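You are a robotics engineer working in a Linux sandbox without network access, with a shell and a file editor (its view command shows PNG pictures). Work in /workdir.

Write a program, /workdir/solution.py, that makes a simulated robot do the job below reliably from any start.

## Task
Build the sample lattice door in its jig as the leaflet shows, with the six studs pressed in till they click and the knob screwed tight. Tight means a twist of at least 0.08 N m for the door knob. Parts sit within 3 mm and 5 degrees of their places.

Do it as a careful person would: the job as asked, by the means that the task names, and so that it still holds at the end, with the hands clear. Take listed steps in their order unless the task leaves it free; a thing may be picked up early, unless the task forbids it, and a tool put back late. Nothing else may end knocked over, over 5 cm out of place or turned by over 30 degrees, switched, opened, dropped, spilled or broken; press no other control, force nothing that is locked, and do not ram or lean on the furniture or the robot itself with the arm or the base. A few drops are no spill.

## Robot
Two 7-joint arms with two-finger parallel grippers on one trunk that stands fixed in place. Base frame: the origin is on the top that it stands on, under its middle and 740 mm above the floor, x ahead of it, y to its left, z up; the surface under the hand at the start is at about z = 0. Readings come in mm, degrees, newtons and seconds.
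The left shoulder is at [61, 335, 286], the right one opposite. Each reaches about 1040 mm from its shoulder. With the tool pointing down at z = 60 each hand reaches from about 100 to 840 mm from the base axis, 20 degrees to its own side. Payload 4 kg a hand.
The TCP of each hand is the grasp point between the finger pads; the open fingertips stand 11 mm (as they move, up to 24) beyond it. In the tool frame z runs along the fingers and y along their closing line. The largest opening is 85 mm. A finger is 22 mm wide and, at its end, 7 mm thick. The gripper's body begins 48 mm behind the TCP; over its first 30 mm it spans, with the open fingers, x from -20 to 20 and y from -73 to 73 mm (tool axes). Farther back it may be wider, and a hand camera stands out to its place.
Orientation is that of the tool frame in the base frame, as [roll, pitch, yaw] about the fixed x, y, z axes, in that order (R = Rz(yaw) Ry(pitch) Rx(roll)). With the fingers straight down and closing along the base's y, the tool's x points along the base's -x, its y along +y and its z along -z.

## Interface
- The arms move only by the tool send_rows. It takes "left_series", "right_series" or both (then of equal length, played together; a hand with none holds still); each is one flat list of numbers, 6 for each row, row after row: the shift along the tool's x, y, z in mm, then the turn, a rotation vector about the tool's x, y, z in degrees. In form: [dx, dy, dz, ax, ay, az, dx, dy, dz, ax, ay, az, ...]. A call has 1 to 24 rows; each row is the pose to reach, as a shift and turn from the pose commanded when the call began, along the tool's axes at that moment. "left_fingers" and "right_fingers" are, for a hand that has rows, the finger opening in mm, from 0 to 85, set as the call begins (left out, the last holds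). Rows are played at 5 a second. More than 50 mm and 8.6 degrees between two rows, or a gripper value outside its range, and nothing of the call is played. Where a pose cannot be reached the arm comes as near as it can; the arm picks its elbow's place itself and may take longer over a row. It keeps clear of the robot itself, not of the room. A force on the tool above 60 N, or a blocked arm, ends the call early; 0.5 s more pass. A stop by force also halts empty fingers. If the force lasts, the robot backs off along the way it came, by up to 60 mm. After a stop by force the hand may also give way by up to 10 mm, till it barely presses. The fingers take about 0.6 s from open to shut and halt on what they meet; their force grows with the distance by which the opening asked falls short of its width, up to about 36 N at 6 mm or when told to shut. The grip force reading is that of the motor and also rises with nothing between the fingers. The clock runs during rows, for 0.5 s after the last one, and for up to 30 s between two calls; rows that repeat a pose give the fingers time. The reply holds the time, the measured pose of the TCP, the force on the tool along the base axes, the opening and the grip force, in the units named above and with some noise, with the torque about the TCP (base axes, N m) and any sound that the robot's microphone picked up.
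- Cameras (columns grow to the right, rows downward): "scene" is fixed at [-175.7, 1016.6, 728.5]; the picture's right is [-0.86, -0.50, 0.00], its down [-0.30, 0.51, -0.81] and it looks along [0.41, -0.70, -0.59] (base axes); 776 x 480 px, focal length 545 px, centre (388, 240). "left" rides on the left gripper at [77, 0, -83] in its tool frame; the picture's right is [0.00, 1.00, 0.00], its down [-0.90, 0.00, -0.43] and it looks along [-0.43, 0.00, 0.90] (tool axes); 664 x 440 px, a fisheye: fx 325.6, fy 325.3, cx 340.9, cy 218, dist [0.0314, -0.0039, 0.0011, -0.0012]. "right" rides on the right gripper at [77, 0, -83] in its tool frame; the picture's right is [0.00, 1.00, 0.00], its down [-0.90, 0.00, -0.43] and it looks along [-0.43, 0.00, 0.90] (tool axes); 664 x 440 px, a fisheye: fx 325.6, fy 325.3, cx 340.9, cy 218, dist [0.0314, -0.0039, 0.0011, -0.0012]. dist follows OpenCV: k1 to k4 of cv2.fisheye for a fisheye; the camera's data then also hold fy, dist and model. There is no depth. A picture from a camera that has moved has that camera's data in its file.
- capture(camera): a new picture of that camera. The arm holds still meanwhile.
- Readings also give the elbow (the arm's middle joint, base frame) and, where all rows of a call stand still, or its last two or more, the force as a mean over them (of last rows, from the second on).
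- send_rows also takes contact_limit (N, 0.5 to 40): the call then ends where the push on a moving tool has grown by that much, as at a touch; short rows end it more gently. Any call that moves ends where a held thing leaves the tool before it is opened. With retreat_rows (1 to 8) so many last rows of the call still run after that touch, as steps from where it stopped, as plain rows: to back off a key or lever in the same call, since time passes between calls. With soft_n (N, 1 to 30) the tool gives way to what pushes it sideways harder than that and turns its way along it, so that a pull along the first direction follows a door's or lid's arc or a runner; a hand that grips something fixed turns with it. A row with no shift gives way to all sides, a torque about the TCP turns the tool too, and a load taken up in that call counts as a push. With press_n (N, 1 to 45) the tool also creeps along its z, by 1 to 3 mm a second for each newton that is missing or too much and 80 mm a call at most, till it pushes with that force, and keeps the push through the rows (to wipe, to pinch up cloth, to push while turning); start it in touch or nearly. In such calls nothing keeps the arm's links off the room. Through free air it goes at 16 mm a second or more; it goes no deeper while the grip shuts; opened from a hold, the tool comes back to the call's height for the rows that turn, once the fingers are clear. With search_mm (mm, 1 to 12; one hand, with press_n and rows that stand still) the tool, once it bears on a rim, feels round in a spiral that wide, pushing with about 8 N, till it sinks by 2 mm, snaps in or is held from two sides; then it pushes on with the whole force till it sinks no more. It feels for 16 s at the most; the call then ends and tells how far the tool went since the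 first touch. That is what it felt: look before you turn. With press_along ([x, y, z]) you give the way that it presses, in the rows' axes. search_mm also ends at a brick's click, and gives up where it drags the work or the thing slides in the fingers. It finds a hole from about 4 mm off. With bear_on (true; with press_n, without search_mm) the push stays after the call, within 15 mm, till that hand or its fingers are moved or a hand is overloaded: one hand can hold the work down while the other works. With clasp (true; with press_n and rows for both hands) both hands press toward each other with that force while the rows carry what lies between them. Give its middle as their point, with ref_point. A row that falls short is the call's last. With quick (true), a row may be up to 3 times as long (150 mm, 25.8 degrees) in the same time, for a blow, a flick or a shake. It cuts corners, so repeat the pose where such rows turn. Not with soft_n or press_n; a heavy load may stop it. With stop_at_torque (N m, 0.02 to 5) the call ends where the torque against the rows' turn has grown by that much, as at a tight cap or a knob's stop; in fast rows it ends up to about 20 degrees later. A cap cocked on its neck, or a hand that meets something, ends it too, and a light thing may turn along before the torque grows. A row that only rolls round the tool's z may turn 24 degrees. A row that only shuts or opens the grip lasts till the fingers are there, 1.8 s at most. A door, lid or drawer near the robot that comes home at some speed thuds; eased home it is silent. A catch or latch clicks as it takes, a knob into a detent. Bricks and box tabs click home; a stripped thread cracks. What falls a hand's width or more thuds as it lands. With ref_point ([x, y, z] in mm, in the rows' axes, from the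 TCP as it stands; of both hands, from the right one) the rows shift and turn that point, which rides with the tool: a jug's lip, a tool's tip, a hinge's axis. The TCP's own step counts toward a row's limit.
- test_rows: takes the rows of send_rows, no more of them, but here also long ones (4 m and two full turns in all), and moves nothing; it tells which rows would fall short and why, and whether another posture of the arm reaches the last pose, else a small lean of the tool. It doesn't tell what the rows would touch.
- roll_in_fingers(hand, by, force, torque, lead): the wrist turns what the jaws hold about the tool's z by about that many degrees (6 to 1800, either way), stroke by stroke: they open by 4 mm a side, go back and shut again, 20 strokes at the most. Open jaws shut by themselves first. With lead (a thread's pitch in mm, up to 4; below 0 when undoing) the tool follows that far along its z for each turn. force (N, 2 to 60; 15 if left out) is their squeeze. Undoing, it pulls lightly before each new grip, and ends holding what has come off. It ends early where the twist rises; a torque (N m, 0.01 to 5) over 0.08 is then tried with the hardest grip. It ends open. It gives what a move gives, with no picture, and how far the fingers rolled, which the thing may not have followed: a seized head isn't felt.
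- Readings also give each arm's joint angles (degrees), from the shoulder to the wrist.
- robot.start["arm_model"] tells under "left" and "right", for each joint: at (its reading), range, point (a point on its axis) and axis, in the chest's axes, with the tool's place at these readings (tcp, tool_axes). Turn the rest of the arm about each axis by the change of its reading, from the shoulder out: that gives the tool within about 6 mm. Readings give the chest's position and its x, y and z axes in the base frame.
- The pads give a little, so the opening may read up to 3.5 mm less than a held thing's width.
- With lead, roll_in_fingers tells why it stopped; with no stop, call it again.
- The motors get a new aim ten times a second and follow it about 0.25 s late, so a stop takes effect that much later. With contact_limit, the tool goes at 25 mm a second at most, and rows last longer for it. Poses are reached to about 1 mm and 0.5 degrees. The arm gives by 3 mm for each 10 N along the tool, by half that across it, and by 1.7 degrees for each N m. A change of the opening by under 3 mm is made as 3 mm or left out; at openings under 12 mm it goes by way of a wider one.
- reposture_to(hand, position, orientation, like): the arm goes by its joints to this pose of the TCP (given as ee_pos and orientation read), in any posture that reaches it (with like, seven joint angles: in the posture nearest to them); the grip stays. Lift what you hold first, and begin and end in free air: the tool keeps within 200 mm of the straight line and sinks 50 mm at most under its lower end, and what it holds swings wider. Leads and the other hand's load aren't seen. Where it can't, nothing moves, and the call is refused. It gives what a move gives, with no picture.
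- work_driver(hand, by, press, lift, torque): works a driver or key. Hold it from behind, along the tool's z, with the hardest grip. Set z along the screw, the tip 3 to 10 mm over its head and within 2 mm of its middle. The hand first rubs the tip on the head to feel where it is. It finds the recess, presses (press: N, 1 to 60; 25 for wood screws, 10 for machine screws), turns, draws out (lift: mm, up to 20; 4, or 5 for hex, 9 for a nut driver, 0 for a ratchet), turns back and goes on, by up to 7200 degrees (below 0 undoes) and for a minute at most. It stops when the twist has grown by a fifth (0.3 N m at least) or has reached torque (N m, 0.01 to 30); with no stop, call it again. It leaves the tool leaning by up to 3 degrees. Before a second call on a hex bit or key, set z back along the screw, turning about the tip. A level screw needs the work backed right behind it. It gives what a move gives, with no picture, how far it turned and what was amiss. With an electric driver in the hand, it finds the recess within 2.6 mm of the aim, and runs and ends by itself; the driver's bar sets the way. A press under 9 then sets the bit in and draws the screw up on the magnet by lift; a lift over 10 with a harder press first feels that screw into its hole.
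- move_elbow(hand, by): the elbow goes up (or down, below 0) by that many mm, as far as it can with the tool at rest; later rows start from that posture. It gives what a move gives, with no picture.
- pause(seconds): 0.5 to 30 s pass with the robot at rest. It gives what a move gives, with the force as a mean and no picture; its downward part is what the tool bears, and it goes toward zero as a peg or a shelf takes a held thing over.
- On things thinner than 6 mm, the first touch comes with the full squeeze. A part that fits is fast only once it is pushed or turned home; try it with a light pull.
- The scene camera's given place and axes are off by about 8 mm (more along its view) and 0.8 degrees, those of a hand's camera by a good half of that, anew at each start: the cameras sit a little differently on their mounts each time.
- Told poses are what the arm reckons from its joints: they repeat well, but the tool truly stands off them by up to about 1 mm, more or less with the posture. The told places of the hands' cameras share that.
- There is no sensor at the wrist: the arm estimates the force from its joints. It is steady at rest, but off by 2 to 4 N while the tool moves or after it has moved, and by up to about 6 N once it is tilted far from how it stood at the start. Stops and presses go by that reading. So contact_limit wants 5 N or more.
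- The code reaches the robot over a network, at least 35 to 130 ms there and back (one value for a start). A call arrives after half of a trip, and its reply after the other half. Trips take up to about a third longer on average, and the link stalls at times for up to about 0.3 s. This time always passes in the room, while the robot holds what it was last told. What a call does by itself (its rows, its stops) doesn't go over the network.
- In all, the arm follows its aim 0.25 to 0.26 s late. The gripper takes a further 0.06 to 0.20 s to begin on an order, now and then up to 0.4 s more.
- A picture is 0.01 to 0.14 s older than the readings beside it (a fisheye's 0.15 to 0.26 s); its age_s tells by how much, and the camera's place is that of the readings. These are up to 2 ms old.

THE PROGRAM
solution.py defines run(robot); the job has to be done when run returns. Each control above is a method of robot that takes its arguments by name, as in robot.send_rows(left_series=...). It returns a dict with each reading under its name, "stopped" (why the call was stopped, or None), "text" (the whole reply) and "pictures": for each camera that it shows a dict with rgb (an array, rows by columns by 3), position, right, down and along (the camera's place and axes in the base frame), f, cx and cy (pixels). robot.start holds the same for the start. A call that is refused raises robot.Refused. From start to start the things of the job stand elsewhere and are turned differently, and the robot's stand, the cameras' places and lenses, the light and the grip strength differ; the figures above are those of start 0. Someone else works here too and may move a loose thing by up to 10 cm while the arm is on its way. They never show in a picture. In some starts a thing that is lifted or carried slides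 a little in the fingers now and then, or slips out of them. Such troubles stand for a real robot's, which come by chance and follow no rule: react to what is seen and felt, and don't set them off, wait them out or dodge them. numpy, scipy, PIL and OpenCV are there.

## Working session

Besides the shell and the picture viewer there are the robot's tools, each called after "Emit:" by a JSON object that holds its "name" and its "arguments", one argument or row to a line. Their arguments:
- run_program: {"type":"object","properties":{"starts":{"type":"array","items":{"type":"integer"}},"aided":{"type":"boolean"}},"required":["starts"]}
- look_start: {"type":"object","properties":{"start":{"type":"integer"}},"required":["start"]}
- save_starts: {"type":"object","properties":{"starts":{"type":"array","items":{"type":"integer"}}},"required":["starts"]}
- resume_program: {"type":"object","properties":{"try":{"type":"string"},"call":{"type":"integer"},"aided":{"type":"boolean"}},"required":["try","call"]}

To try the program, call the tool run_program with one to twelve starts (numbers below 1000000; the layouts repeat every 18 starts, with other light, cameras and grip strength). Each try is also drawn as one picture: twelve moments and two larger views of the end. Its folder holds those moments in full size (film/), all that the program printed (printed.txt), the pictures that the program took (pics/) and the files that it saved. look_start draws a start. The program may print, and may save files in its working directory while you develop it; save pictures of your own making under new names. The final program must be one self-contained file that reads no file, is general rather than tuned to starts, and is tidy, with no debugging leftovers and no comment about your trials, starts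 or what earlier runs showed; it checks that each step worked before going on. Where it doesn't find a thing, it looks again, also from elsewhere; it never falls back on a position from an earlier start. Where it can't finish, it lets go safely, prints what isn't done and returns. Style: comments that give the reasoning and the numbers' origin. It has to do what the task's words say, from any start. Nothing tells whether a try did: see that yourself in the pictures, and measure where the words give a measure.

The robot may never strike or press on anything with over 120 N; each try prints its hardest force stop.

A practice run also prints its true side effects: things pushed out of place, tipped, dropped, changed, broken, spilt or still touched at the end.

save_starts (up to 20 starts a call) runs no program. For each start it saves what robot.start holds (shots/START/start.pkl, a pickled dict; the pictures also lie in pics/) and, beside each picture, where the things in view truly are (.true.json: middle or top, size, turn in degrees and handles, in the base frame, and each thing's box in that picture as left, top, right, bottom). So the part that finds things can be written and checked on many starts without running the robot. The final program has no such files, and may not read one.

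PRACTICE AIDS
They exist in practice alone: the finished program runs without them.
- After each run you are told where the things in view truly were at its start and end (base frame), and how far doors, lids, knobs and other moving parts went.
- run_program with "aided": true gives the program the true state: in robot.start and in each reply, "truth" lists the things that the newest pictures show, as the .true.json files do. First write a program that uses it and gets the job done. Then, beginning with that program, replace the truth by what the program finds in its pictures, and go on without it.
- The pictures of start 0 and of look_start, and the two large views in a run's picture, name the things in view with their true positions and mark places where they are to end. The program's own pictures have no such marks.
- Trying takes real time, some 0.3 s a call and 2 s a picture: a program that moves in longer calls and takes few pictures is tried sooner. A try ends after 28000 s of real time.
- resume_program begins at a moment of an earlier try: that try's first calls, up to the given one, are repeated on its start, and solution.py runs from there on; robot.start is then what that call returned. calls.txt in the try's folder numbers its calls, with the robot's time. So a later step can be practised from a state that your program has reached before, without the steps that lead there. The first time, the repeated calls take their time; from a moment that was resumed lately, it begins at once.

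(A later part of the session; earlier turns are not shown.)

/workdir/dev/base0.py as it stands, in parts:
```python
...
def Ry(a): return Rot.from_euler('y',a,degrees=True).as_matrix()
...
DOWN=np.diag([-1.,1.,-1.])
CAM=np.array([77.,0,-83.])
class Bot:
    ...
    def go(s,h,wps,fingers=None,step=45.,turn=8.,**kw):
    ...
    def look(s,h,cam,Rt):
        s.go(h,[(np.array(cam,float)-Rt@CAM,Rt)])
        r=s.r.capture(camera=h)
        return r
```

View /workdir/runs/003_start16/film.png

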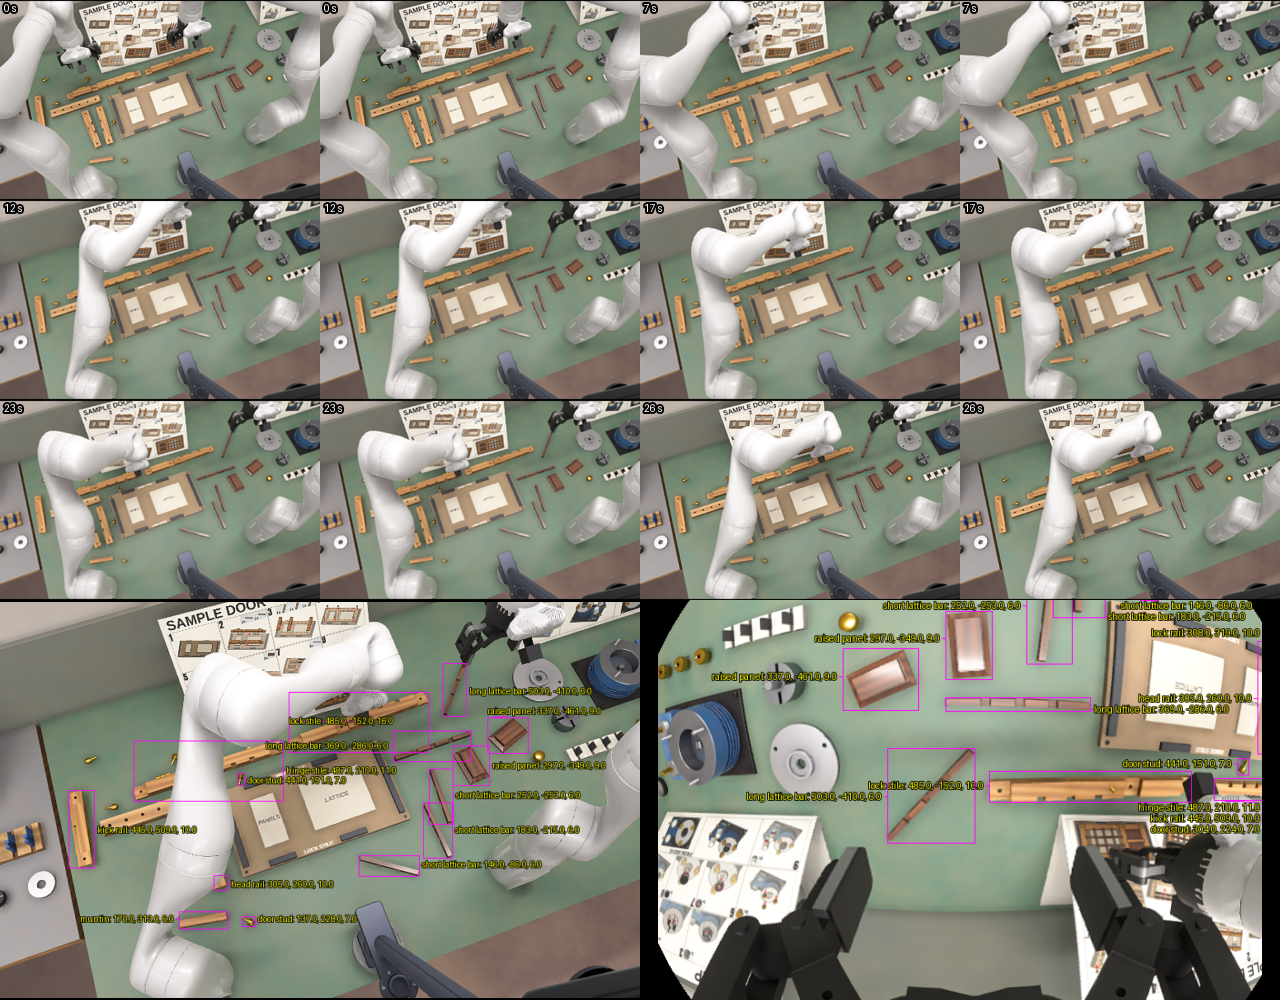

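View /workdir/pics/a.png

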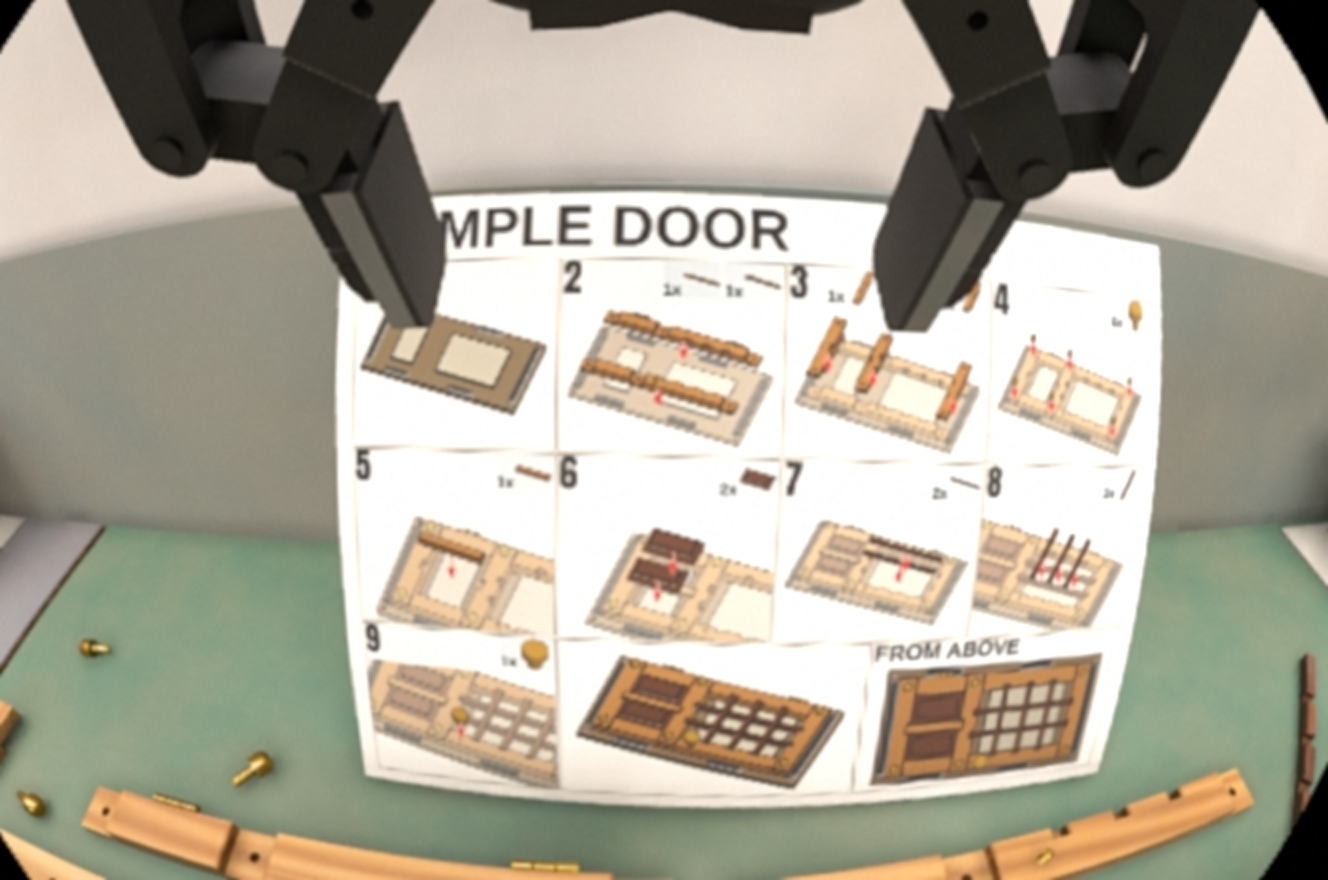

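```bash
cd /workdir; cat > dev/vis0.py <<'E'
import cv2,json,numpy as np,glob
def load(f):
    c=json.load(open(f.replace('.png','.json')))
    c={k:(np.array(v) if isinstance(v,list) else v) for k,v in c.items()}
    c['rgb']=cv2.imread(f)[:,:,::-1].copy()
    return c
def proj(c,P):
    d=np.asarray(P,float)-c['position']
    x,y,z=d@c['right'],d@c['down'],d@c['along']
    if 'dist' not in c: return np.stack([c['cx']+c['f']*x/z,c['cy']+c['f']*y/z],-1)
    r=np.hypot(x,y)+1e-9; t=np.arctan2(r,z); k=c['dist']; t2=t*t
    td=t*(1+t2*(k[0]+t2*(k[1]+t2*(k[2]+t2*k[3]))))
    return np.stack([c['cx']+c['f']*td*x/r,c['cy']+c['fy']*td*y/r],-1)
def pin(c,f=700,w=900,h=600):
    u,v=np.meshgrid(np.arange(w)-w/2,np.arange(h)-h/2-0)
    P=c['position']+c['along']*f-u[...,None]*c['right']-v[...,None]*c['down']
    m=proj(c,P).astype(np.float32)
    return cv2.remap(c['rgb'],m[...,0],m[...,1],cv2.INTER_CUBIC)
def ortho(c,x0,x1,y0,y1,z,s):
    # up = +x, left = +y
    xs=np.arange(x1,x0,-s); ys=np.arange(y1,y0,-s)
    Y,X=np.meshgrid(ys,xs)
    m=proj(c,np.stack([X,Y,np.full_like(X,z)],-1)).astype(np.float32)
    return cv2.remap(c['rgb'],m[...,0],m[...,1],cv2.INTER_CUBIC)
def save(n,im): cv2.imwrite('/workdir/pics/'+n,im[:,:,::-1])
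E
python3 - <<'E'
import sys; sys.path.insert(0,'dev')
from vis0 import *
fs=sorted(glob.glob('/workdir/runs/003_start16/pics/*_left.png'))[2:]
ims=[pin(load(f),750,900,650) for f in fs]
save('a.png',np.vstack([np.hstack([ims[1],ims[3]]),np.hstack([ims[5],ims[7]])]))
save('b.png',np.vstack([np.hstack([ims[8],ims[9]]),np.hstack([ims[10],ims[11]])]))
E
```

```text
(no output)
```

View /workdir/pics/a.png

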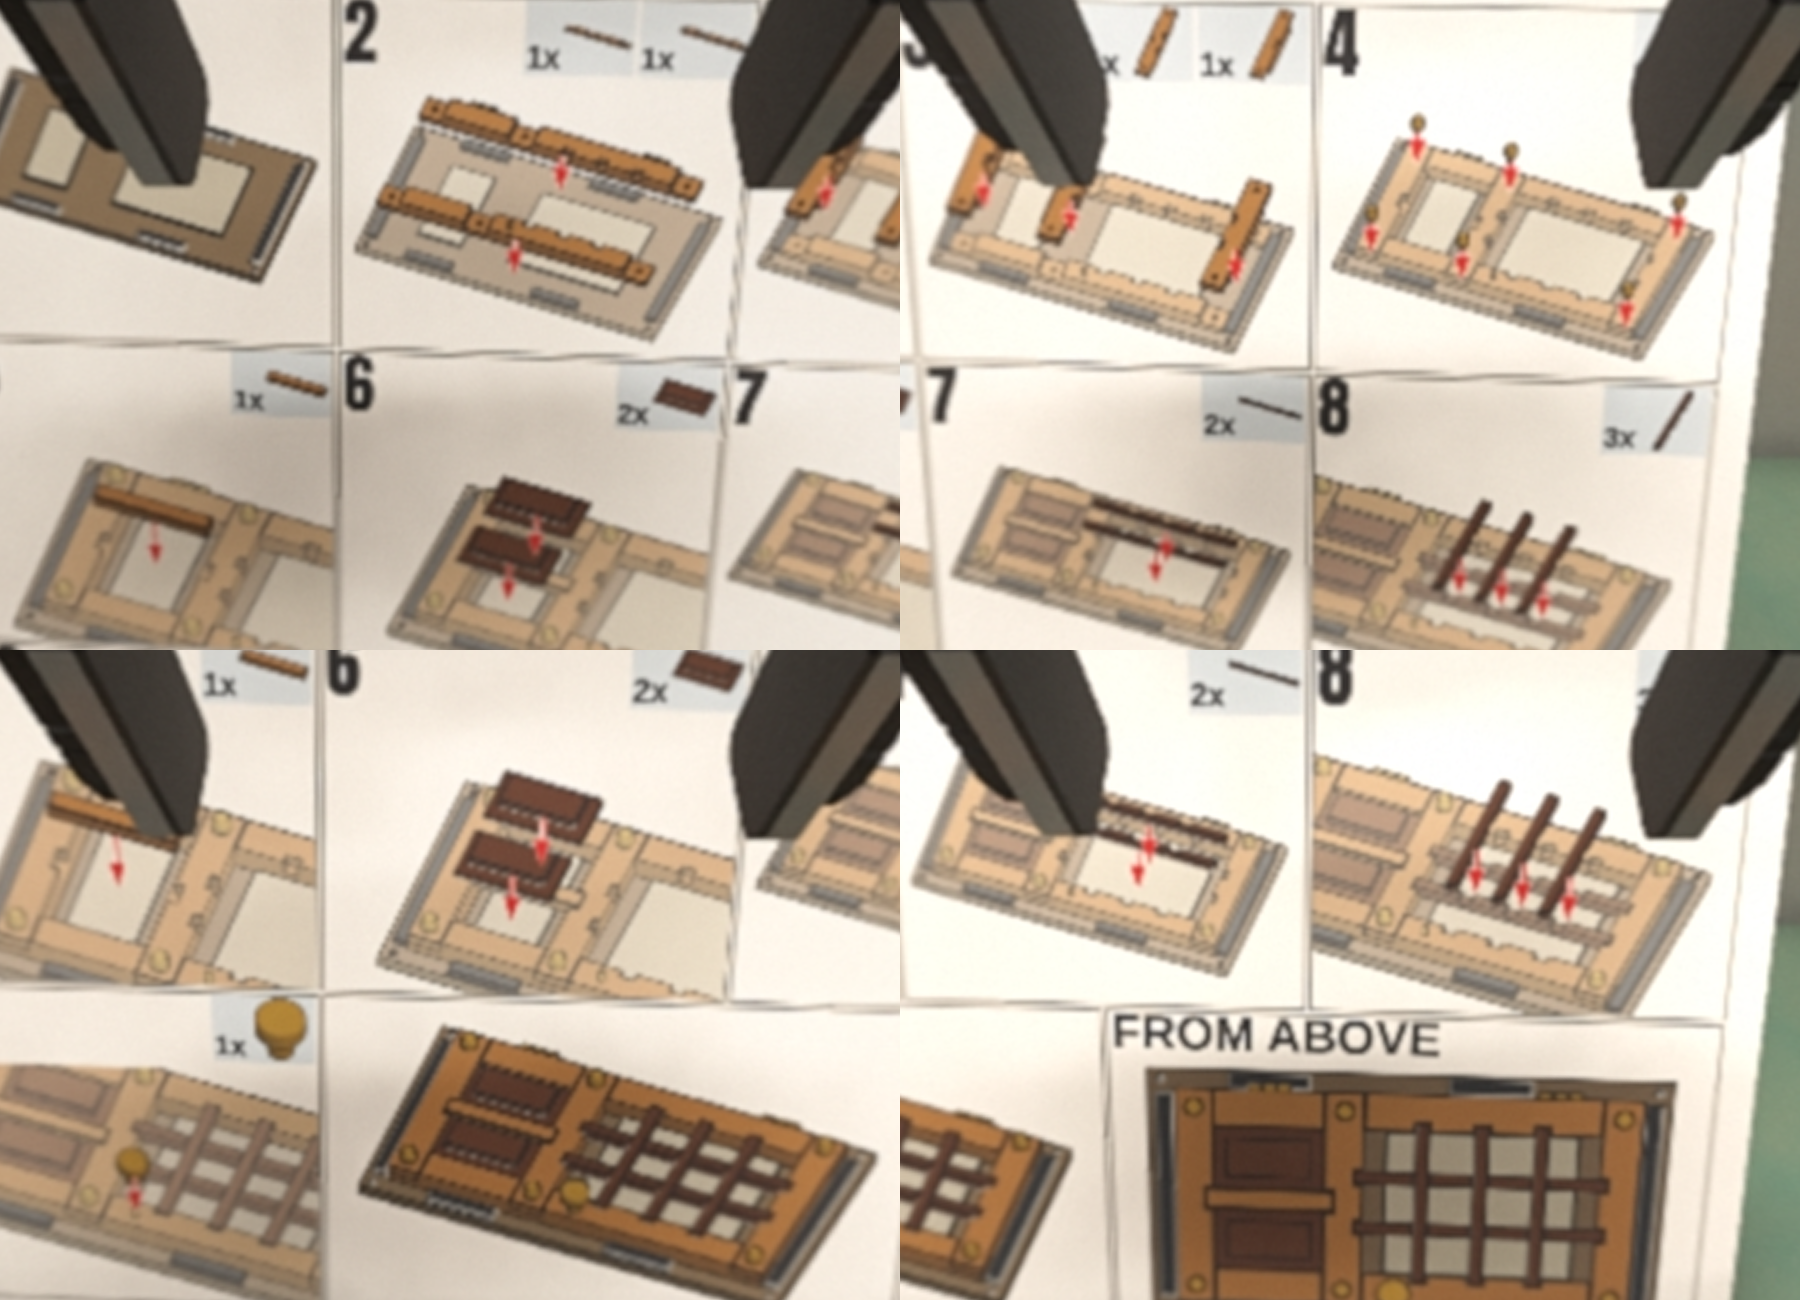

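```bash
cd /workdir; python3 - <<'E'
import sys; sys.path.insert(0,'dev')
from vis0 import *
fs=sorted(glob.glob('/workdir/runs/003_start16/pics/*_left.png'))[2:]
save('b.png',pin(load(fs[11]),900,1100,600))
E
cat > dev/ex2.py <<'E'
def run(robot):
    b=Bot(robot)
    log=[]
    def lk(h,cam,R):
        r=b.look(h,cam,R); log.append(r['truth']); print(h,cam,b.last[h+'_ee_pos'],b.last[h+'_joint angles'])
    V=Ry(25.5)@DOWN
    # camera straight down
    b.go('right',[((400,-350,300),DOWN)])
    for c in [(305,35,330),(305,35,230),(305,130,170),(305,-60,170),(230,130,150),(380,130,150),(440,320,150),(440,210,150),(440,100,150),(305,290,150),(380,290,150),(230,290,150),(420,510,150),(480,480,140),(530,400,135),(560,280,135)]:
        lk('left',c,V)
    b.go('left',[((450,450,250),DOWN)])
    for c in [(440,-50,150),(440,-150,150),(440,-250,150),(350,-286,150),(300,-380,150),(230,-230,150),(270,-530,150)]:
        lk('right',c,V)
    print(log[0])
E
cat dev/base0.py dev/ex2.py > solution.py; python3 -c "
exec(open('/workdir/dev/base0.py').read())
V=Ry(25.5)@DOWN
print(V@np.array([-.43,0,.9]), -V@CAM)"
```

```text
[ 6.51685143e-04  0.00000000e+00 -9.97446528e-01] [  33.76664586    0.         -108.06393306]
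```

View /workdir/pics/b.png

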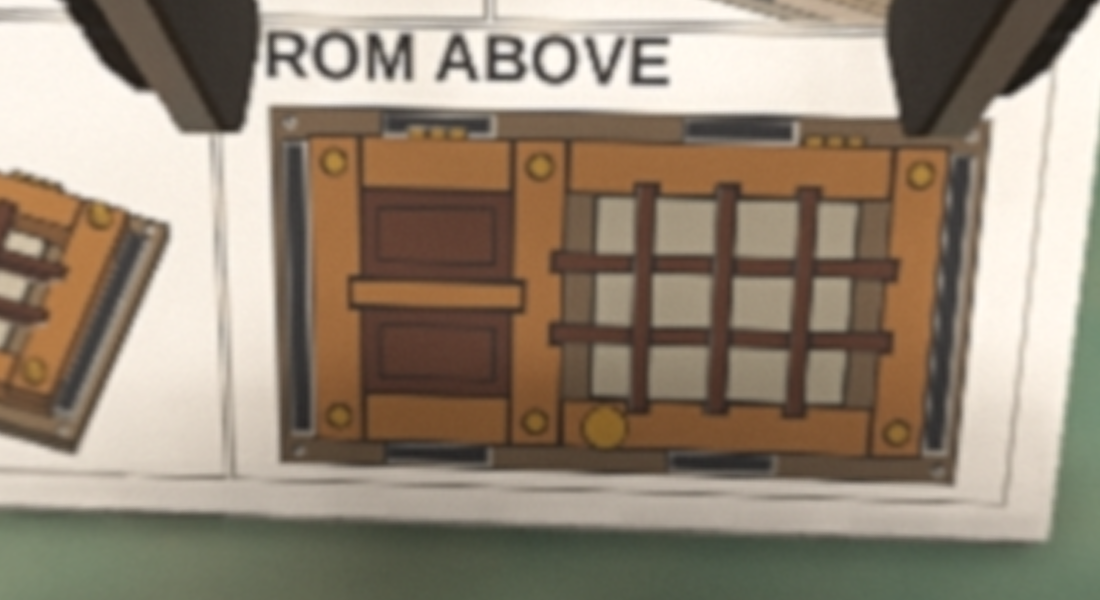

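```bash
cd /workdir; sed -i 's/,150)/,165)/g; s/,140)/,150)/g; s/,135)/,145)/g' dev/ex2.py; cat dev/base0.py dev/ex2.py > solution.py
```

```text
(no output)
```

Emit:
{"name": "run_program", "arguments": {
  "starts": [16],
  "aided": true
}}

```text
start 16: the program ran to its end; ended at 46 s after 48 calls; force stops 0; side effects: none; picture: runs/004_start16/film.png
truly, at the start (base frame, mm): hinge stile middle [487.0, 210.0, 11.0], turned -90.0 degrees; lock stile middle [485.0, -152.0, 16.0], turned -88.0 degrees; kick rail middle [445.0, 509.0, 10.0], turned 86.0 degrees; lock rail middle [308.0, 319.0, 10.0], turned -84.0 degrees; head rail middle [305.0, 260.0, 10.0], turned -90.0 degrees; muntin middle [170.0, 313.0, 6.0], turned -100.0 degrees; raised panel middle [297.0, -349.0, 9.0], turned 4.0 degrees; long lattice bar middle [369.0, -286.0, 6.0], turned -90.0 degrees; raised panel middle [337.0, -461.0, 9.0], turned -71.0 degrees; long lattice bar middle [503.0, -410.0, 6.0], turned -43.0 degrees; short lattice bar middle [146.0, -86.0, 6.0], turned -35.0 degrees; short lattice bar middle [183.0, -215.0, 6.0], turned -90.0 degrees; short lattice bar middle [252.0, -253.0, 6.0], turned 84.0 degrees; door stud middle [137.0, 228.0, 7.0], turned 39.0 degrees; door stud middle [304.0, 224.0, 7.0], turned 30.0 degrees; door stud middle [441.0, 151.0, 7.0], turned 156.0 degrees
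truly, at the end (base frame, mm): hinge stile middle [487.0, 210.0, 11.0], turned -90.0 degrees; lock stile middle [485.0, -152.0, 16.0], turned -88.0 degrees; kick rail middle [445.0, 509.0, 10.0], turned 86.0 degrees; lock rail middle [308.0, 319.0, 10.0], turned -84.0 degrees; head rail middle [305.0, 260.0, 10.0], turned -90.0 degrees; muntin middle [170.0, 313.0, 6.0], turned -100.0 degrees; raised panel middle [297.0, -349.0, 9.0], turned 4.0 degrees; long lattice bar middle [369.0, -286.0, 6.0], turned -90.0 degrees; raised panel middle [337.0, -461.0, 9.0], turned -71.0 degrees; long lattice bar middle [503.0, -410.0, 6.0], turned -43.0 degrees; short lattice bar middle [146.0, -86.0, 6.0], turned -35.0 degrees; short lattice bar middle [183.0, -215.0, 6.0], turned -90.0 degrees; short lattice bar middle [252.0, -253.0, 6.0], turned 84.0 degrees; door stud middle [137.0, 228.0, 7.0], turned 39.0 degrees; door stud middle [304.0, 224.0, 7.0], turned 30.0 degrees; door stud middle [441.0, 151.0, 7.0], turned 156.0 degrees
 63.8, 148.4]
right (300, -380, 165) [333.3, -380.3, 56.1] [-32.4, 46.0, -37.3, 112.2, 28.9, 60.3, 156.8]
right (230, -230, 165) [264.1, -229.4, 56.5] [-12.3, 43.4, -41.0, 123.3, 21.8, 48.3, 135.7]
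right (270, -530, 165) [303.1, -530.4, 57.3] [-56.2, 49.2, -43.2, 109.0, 42.1, 67.6, 168.1]
[{'name': 'hinge stile', 'centre': [487.0, 210.0, 11.0], 'size': [340.0, 32.0, 22.0], 'yaw': -90.0, 'tilt': 0, 'foot_top_z': [0.0, 22.0]}, {'name': 'lock stile', 'centre': [485.0, -152.0, 16.0], 'size': [340.0, 28.0, 31.0], 'yaw': -88.0, 'tilt': 0, 'foot_top_z': [0.0, 31.0]}, {'name': 'kick rail', 'centre': [445.0, 509.0, 10.0], 'size': [33.0, 170.0, 20.0], 'yaw': 86.0, 'tilt': 0, 'foot_top_z': [0.0, 20.0]}, {'name': 'lock rail', 'centre': [308.0, 319.0, 10.0], 'size': [33.0, 170.0, 20.0], 'yaw': -84.0, 'tilt': 0, 'foot_top_z': [0.0, 20.0]}, {'name': 'head rail', 'centre': [305.0, 260.0, 10.0], 'size': [28.0, 170.0, 20.0], 'yaw': -90.0, 'tilt': 0, 'foot_top_z': [0.0, 20.0]}, {'name': 'muntin', 'centre': [170.0, 313.0, 6.0], 'size': [96.0, 16.0, 12.0], 'yaw': -100.0, 'tilt': 0, 'foot_top_z': [0.0, 12.0]}, {'name': 'raised panel', 'centre': [297.0, -349.0, 9.0], 'size': [82.0, 48.0, 17.0], 'yaw': 4.0, 'tilt': 0, 'foot_top_z': [0.0, 17.0]}, {'name': 'long lattice bar', 'centre': [369.0, -286.0, 6.0], 'size': [186.0, 10.0, 12.0], 'yaw': -90.0, 'tilt': 0, 'foot_top_z': [0.0, 12.0]}, {'name': 'raised panel', 'centre': [337.0, -461.0, 9.0], 'size': [82.0, 48.0, 17.0], 'yaw': -71.0, 'tilt': 0, 'foot_top_z': [0.0, 17.0]}, {'name': 'long lattice bar', 'centre': [503.0, -410.0, 6.0], 'size': [186.0, 10.0, 12.0], 'yaw': -43.0, 'tilt': 0, 'foot_top_z': [0.0, 12.0]}, {'name': 'short lattice bar', 'centre': [146.0, -86.0, 6.0], 'size': [10.0, 127.0, 12.0], 'yaw': -35.0, 'tilt': 0, 'foot_top_z': [0.0, 12.0]}, {'name': 'short lattice bar', 'centre': [183.0, -215.0, 6.0], 'size': [10.0, 127.0, 12.0], 'yaw': -90.0, 'tilt': 0, 'foot_top_z': [0.0, 12.0]}, {'name': 'short lattice bar', 'centre': [252.0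, -253.0, 6.0], 'size': [10.0, 127.0, 12.0], 'yaw': 84.0, 'tilt': 0, 'foot_top_z': [0.0, 12.0]}, {'name': 'door stud', 'centre': [137.0, 228.0, 7.0], 'size': [14.0, 14.0, 28.0], 'yaw': 39.0, 'tilt': 90, 'foot_top_z': [0.0, 14.0]}, {'name': 'door stud', 'centre': [304.0, 224.0, 7.0], 'size': [14.0, 14.0, 28.0], 'yaw': 30.0, 'tilt': 90, 'foot_top_z': [-1.0, 15.0]}, {'name': 'door stud', 'centre': [441.0, 151.0, 7.0], 'size': [14.0, 14.0, 28.0], 'yaw': 156.0, 'tilt': 90, 'foot_top_z': [0.0, 14.0]}]
```

```bash
cd /workdir; python3 - <<'E'
import sys; sys.path.insert(0,'dev')
from vis0 import *
fs=sorted(glob.glob('/workdir/runs/004_start16/pics/*.png'))[3:]
print(len(fs))
ims=[load(f)['rgb'][::-1,::-1] for f in fs]
save('a.png',np.vstack([np.hstack([ims[i],ims[i+1]]) for i in (0,2,4)]))
save('b.png',np.vstack([np.hstack([ims[i],ims[i+1]]) for i in (6,9,12)]))
save('c.png',np.vstack([np.hstack([ims[i],ims[i+1]]) for i in (16,19,21)]))
E
```

```text
23
```

View /workdir/pics/a.png

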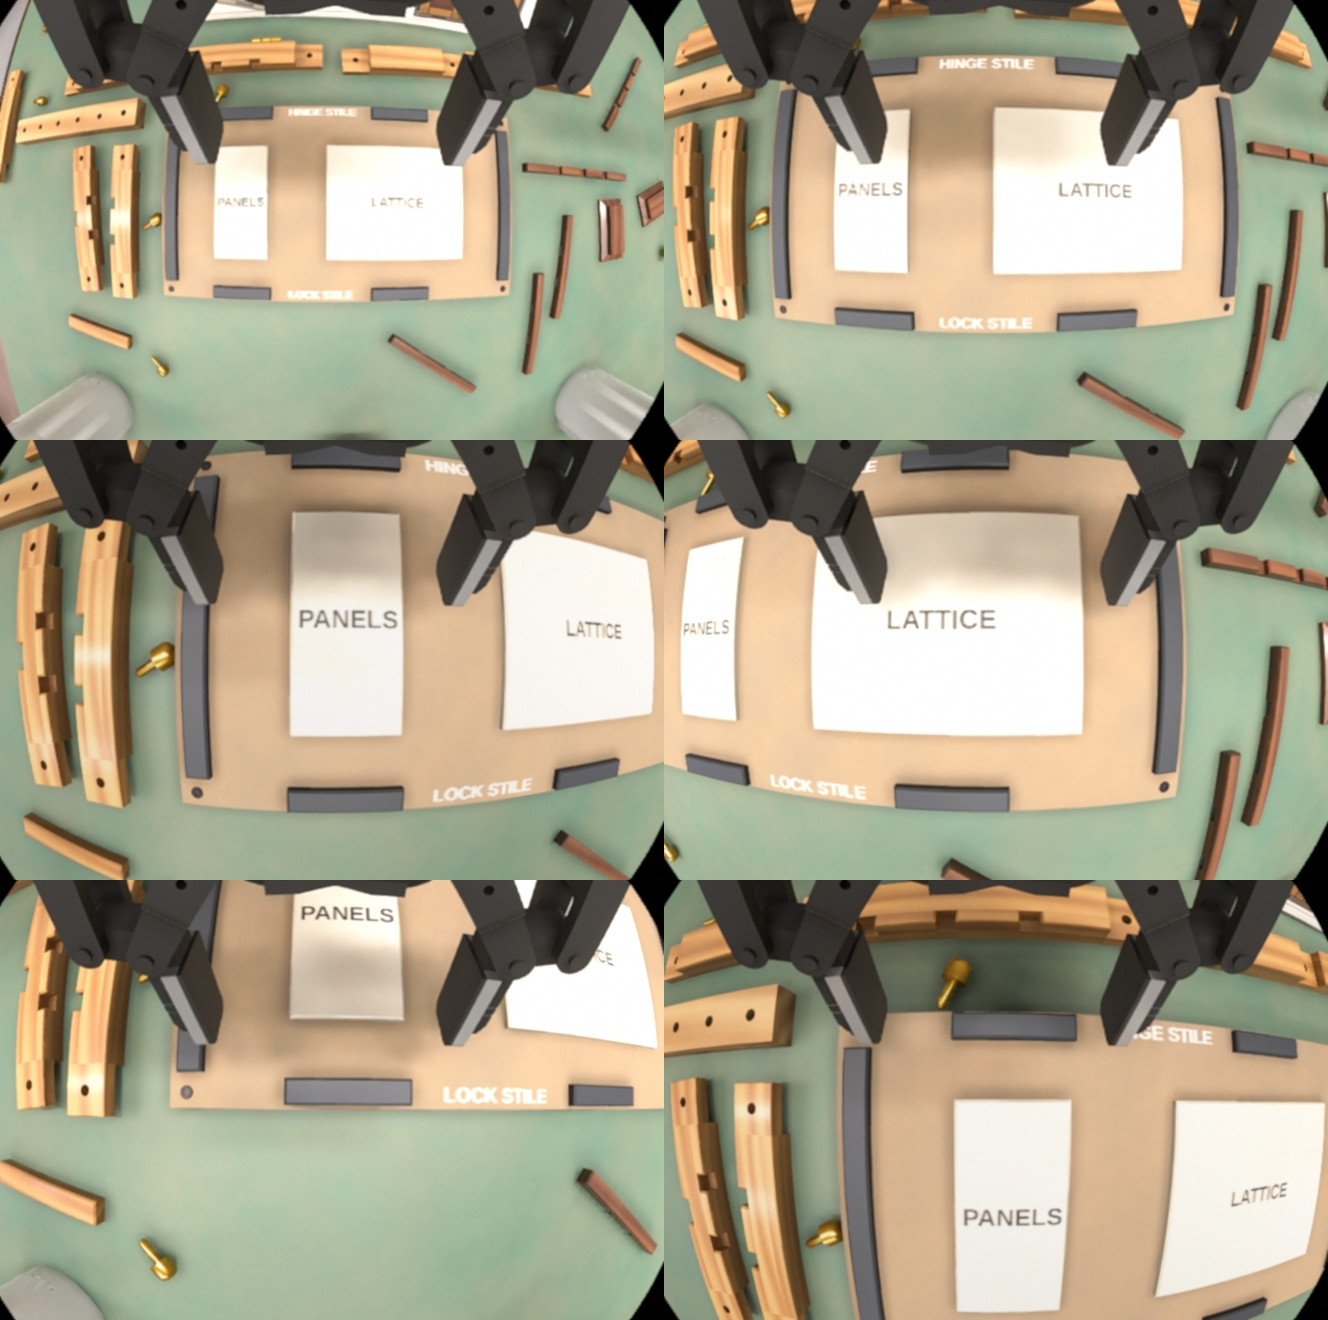

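View /workdir/pics/b.png

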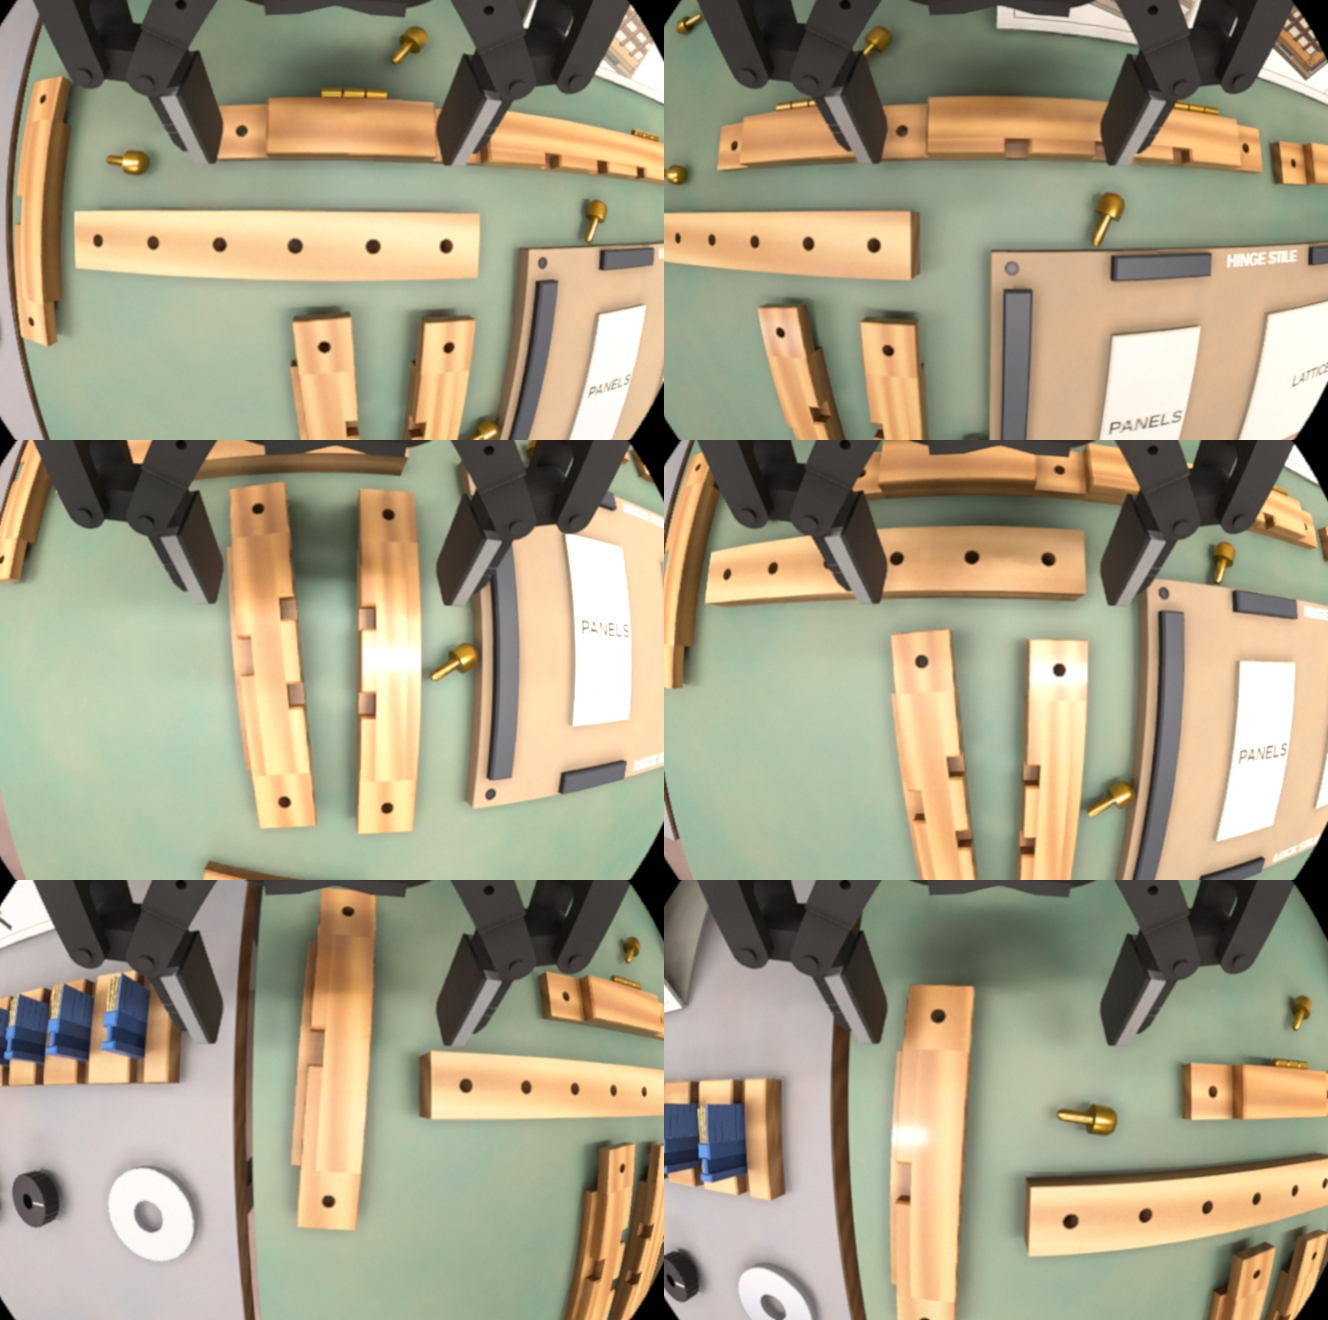

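View /workdir/pics/c.png

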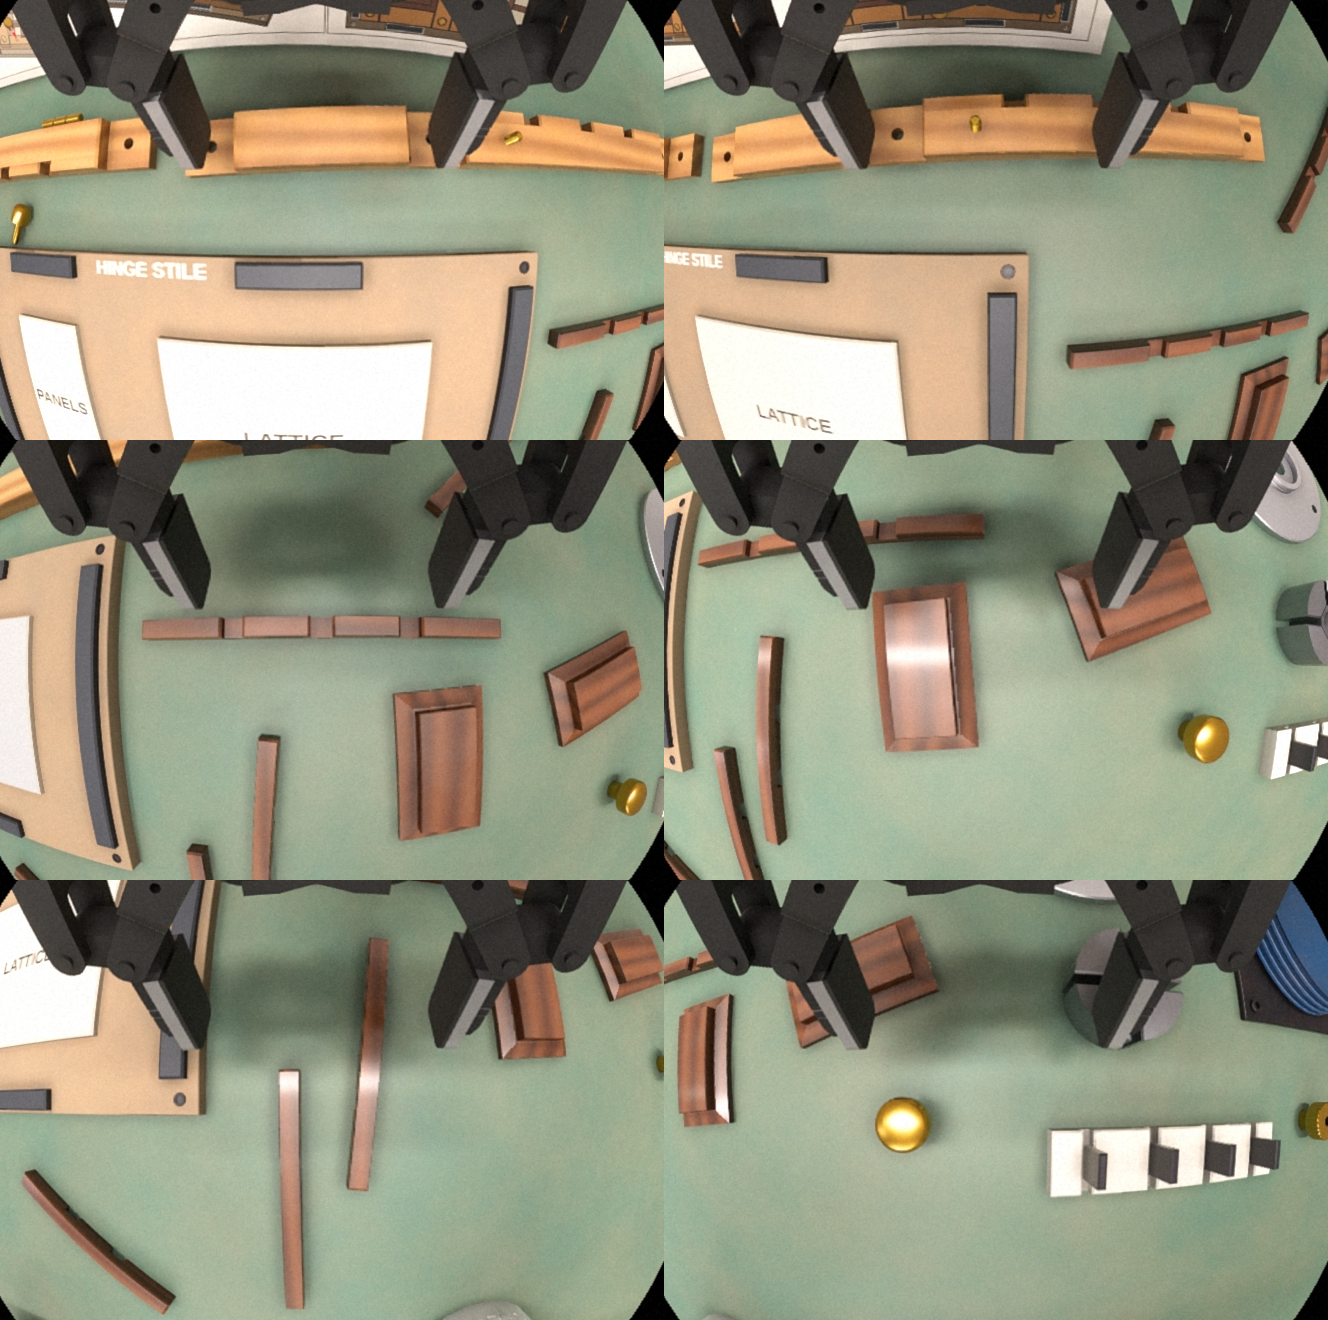

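```bash
cd /workdir; cat >> dev/vis0.py <<'E'
def grid(im,x1,y1,s,step=10):
    im=im.copy(); h,w=im.shape[:2]
    for y in range(int(np.floor(y1/step))*step,int(y1-w*s),-step):
        u=int(round((y1-y)/s)); cv2.line(im,(u,0),(u,8 if y%50 else 16),(255,0,0),1)
        if y%(2*step)==0: cv2.putText(im,str(y),(u-12,26),0,0.35,(0,0,255),1)
    for x in range(int(np.floor(x1/step))*step,int(x1-h*s),-step):
        v=int(round((x1-x)/s)); cv2.line(im,(0,v),(8 if x%50 else 16,v),(255,0,0),1)
        if x%(2*step)==0: cv2.putText(im,str(x),(18,v+4),0,0.35,(0,0,255),1)
    return im
def og(c,x0,x1,y0,y1,z,s): return grid(ortho(c,x0,x1,y0,y1,z,s),x1,y1,s)
E
python3 - <<'E'
import sys; sys.path.insert(0,'dev')
from vis0 import *
fs=sorted(glob.glob('/workdir/runs/004_start16/pics/*.png'))[3:]
cs=[load(f) for f in fs]
save('a.png',og(cs[1],185,425,-190,230,8,0.33))
E
```

```text
(no output)
```

View /workdir/pics/a.png

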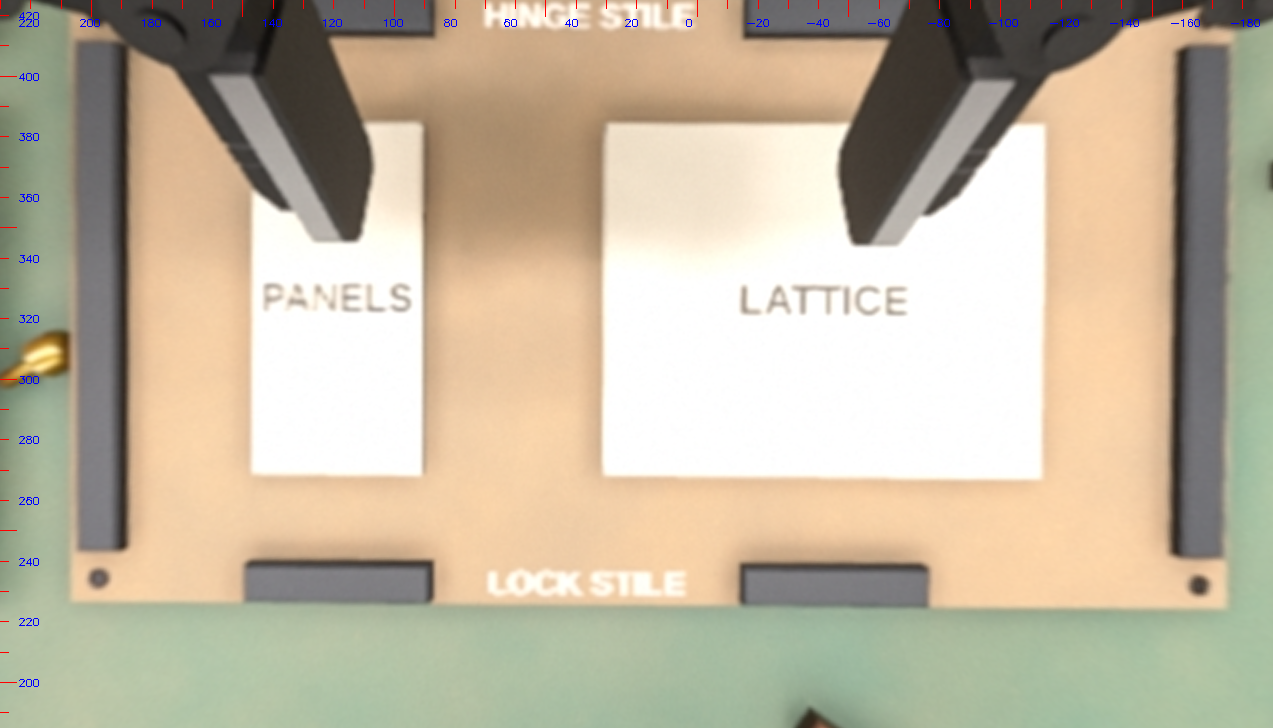

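```bash
cd /workdir; head -c 2600 runs/004_start16/printed.txt; python3 - <<'E'
import pickle,numpy as np
np.set_printoptions(precision=2,suppress=True,linewidth=150)
from scipy.spatial.transform import Rotation as Rot
for s in (0,16):
  d=pickle.load(open(f'/workdir/shots/{s}/start.pkl','rb'))
  for h in ('left','right'):
    m=d['arm_model'][h]
    P=np.array(m['point']);A=np.array(m['axis']);at=np.array(m['at'])
    # bring to zero posture
    R=np.eye(3);t=np.zeros(3);out=[]
    for i in range(7):
        out.append((R@P[i]+t+[0,0,285.8],R@A[i]))
        Ri=Rot.from_rotvec(A[i]/np.linalg.norm(A[i])*np.radians(-at[i])).as_matrix()
        t=t+R@(P[i]-Ri@P[i]);R=R@Ri
    print(h);[print(*o) for o in out];print(R@np.array(m['tcp'])+t+[0,0,285.8],(R@np.array(m['tool_axes']).T).T)
E
```

```text
left (305, 35, 330) [339.7, 35.5, 222.7] [13.3, 37.9, -38.3, 83.1, 3.6, 83.1, 130.3]
left (305, 35, 230) [337.4, 35.7, 120.9] [15.0, 45.6, -34.9, 90.5, 6.8, 69.1, 131.4]
left (305, 130, 170) [338.8, 129.9, 62.3] [4.5, 47.2, -33.2, 102.8, 11.7, 58.3, 138.7]
left (305, -60, 170) [339.9, -60.8, 62.0] [26.4, 57.0, -33.0, 77.9, 8.5, 67.9, 125.5]
left (230, 130, 165) [262.3, 129.2, 56.1] [6.6, 43.5, -34.7, 116.3, 10.4, 47.3, 134.0]
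left (380, 130, 165) [414.1, 130.1, 56.9] [4.5, 52.7, -30.9, 88.5, 13.1, 67.1, 142.9]
left (440, 320, 165) [473.0, 320.5, 58.0] [-14.5, 53.9, -27.8, 83.4, 19.2, 74.2, 162.2]
left (440, 210, 165) [473.7, 208.7, 55.8] [-3.2, 55.7, -29.7, 80.5, 16.6, 74.0, 151.8]
left (440, 100, 165) [474.6, 101.6, 57.6] [8.3, 58.9, -29.8, 71.8, 13.3, 77.0, 144.4]
left (305, 290, 165) [338.1, 288.8, 55.4] [-14.7, 43.6, -29.8, 112.2, 18.0, 55.7, 154.0]
left (380, 290, 165) [414.3, 290.3, 56.5] [-13.6, 49.3, -29.3, 96.4, 18.2, 66.0, 156.5]
left (230, 290, 165) [263.6, 290.6, 57.5] [-15.9, 38.8, -31.1, 125.9, 18.4, 46.8, 150.7]
left (420, 510, 165) [454.6, 510.3, 54.9] [-40.3, 59.5, -41.4, 80.3, 37.8, 81.8, 171.0]
left (480, 480, 150) [513.3, 478.9, 42.5] [-32.3, 64.5, -40.4, 68.9, 37.3, 86.0, 170.0]
left (530, 400, 145) [563.3, 401.4, 36.4] [-21.8, 68.7, -40.4, 58.3, 35.2, 90.2, 166.1]
STOP stopped in row 3 (left hand): the arm was blocked; the commanded pose is now the measured one
left (560, 280, 145) [562.1, 354.9, 37.5] [-18.2, 68.3, -40.7, 59.7, 33.5, 89.3, 161.5]
right (440, -50, 165) [474.7, -50.2, 58.0] [10.4, 63.6, -38.6, 65.5, 19.5, 80.7, 136.2]
right (440, -150, 165) [472.9, -149.2, 55.5] [-1.0, 60.0, -38.7, 76.2, 21.4, 77.0, 142.3]
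right (440, -250, 165) [473.2, -250.7, 56.7] [-12.0, 57.3, -38.1, 82.3, 24.4, 75.6, 149.7]
right (350, -286, 165) [383.7, -285.2, 57.7] [-18.7, 49.4, -38.4, 102.9, 24.5, 63.8, 148.4]
right (300, -380, 165) [333.3, -380.3, 56.1] [-32.4, 46.0, -37.3, 112.2, 28.9, 60.3, 156.8]
right (230, -230, 165) [264.1, -229.4, 56.5] [-12.3, 43.4, -41.0, 123.3, 21.8, 48.3, 135.7]
right (270, -530, 165) [303.1, -530.4, 57.3] [-56.2, 49.2, -43.2, 109.0, 42.1, 67.6, 168.1]
[{'name': 'hinge stile', 'centre': [487.0, 210.0, 11.0], 'size': [340.0, 32.0, 22.0], 'yaw': -90.0, 'tilt': 0, 'foot_top_z': [0.0, 22.0]}, {'name': 'lock stile', 'centre': [485.0, -152.0, 16.0], 'size': [340.0, 28.0, 31.0], 'yaw': -88.0, 'tilt': 0, 'foot_top_z': [0.0, 31.0]}, {'name': 'kick rail', 'centre': [445.0, 509.0, 10.0], 'size': [33.0, 170.0, 20.0], 'yaw': 86.0, 'tilt': 0, 'foot_top_z': [0.0, 20.0]}, {'name': 'lock rail', 'centre': [308.0, 319.0, 10.0], 'sileft
[ 60.  330.  157.5] [ 0.  0. -1.]
[ 60.02 335.39 285.8 ] [0. 1. 0.]
[ 59.97 341.73 496.17] [-0. -0.  1.]
[ 59.95 335.39 706.58] [ 0.  1. -0.]
[ 59.95 328.97 915.04] [0. 0. 1.]
[  59.98  328.88 1020.96] [ 0.  1. -0.]
[  59.93  328.65 1188.36] [-0.  0.  1.]
[  59.91  328.71 1330.46] [[-1.  0. -0.]
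 [-0. -1.  0.]
 [-0.  0.  1.]]
right
[  60.  -330.   157.5] [0. 0. 1.]
[  60.01 -335.38  285.8 ] [0. 1. 0.]
[  59.95 -341.73  496.25] [ 0. -0. -1.]
[  59.98 -335.35  706.56] [-0.  1.  0.]
[  59.93 -329.05  914.99] [ 0.  0. -1.]
[  59.96 -328.82 1020.88] [0. 1. 0.]
[  59.9  -328.63 1188.28] [ 0.  0. -1.]
[  59.88 -328.61 1330.38] [[-1. -0. -0.]
 [-0. -1. -0.]
 [-0. -0.  1.]]
left
[ 60.  330.  157.5] [ 0.  0. -1.]
[ 60.   335.41 285.8 ] [-0.  1.  0.]
[ 60.   341.76 496.16] [0. 0. 1.]
[ 59.98 335.33 706.56] [-0.  1.  0.]
[ 59.96 328.94 914.98] [ 0. -0.  1.]
[  59.98  328.81 1020.89] [0. 1. 0.]
[  59.93  328.65 1188.39] [ 0. -0.  1.]
[  59.95  328.71 1330.39] [[-1.  0.  0.]
 [-0. -1. -0.]
 [ 0. -0.  1.]]
right
[  60.  -330.   157.5] [0. 0. 1.]
[  60.01 -335.4   285.8 ] [0. 1. 0.]
[  59.96 -341.71  496.26] [ 0. -0. -1.]
[  59.92 -335.38  706.61] [-0.  1.  0.]
[  59.96 -329.02  915.05] [-0.  0. -1.]
[  59.97 -328.88 1021.01] [0. 1. 0.]
[  59.98 -328.72 1188.41] [-0.  0. -1.]
[  59.97 -328.73 1330.51] [[-1.  0.  0.]
 [-0. -1. -0.]
 [ 0. -0.  1.]]
```

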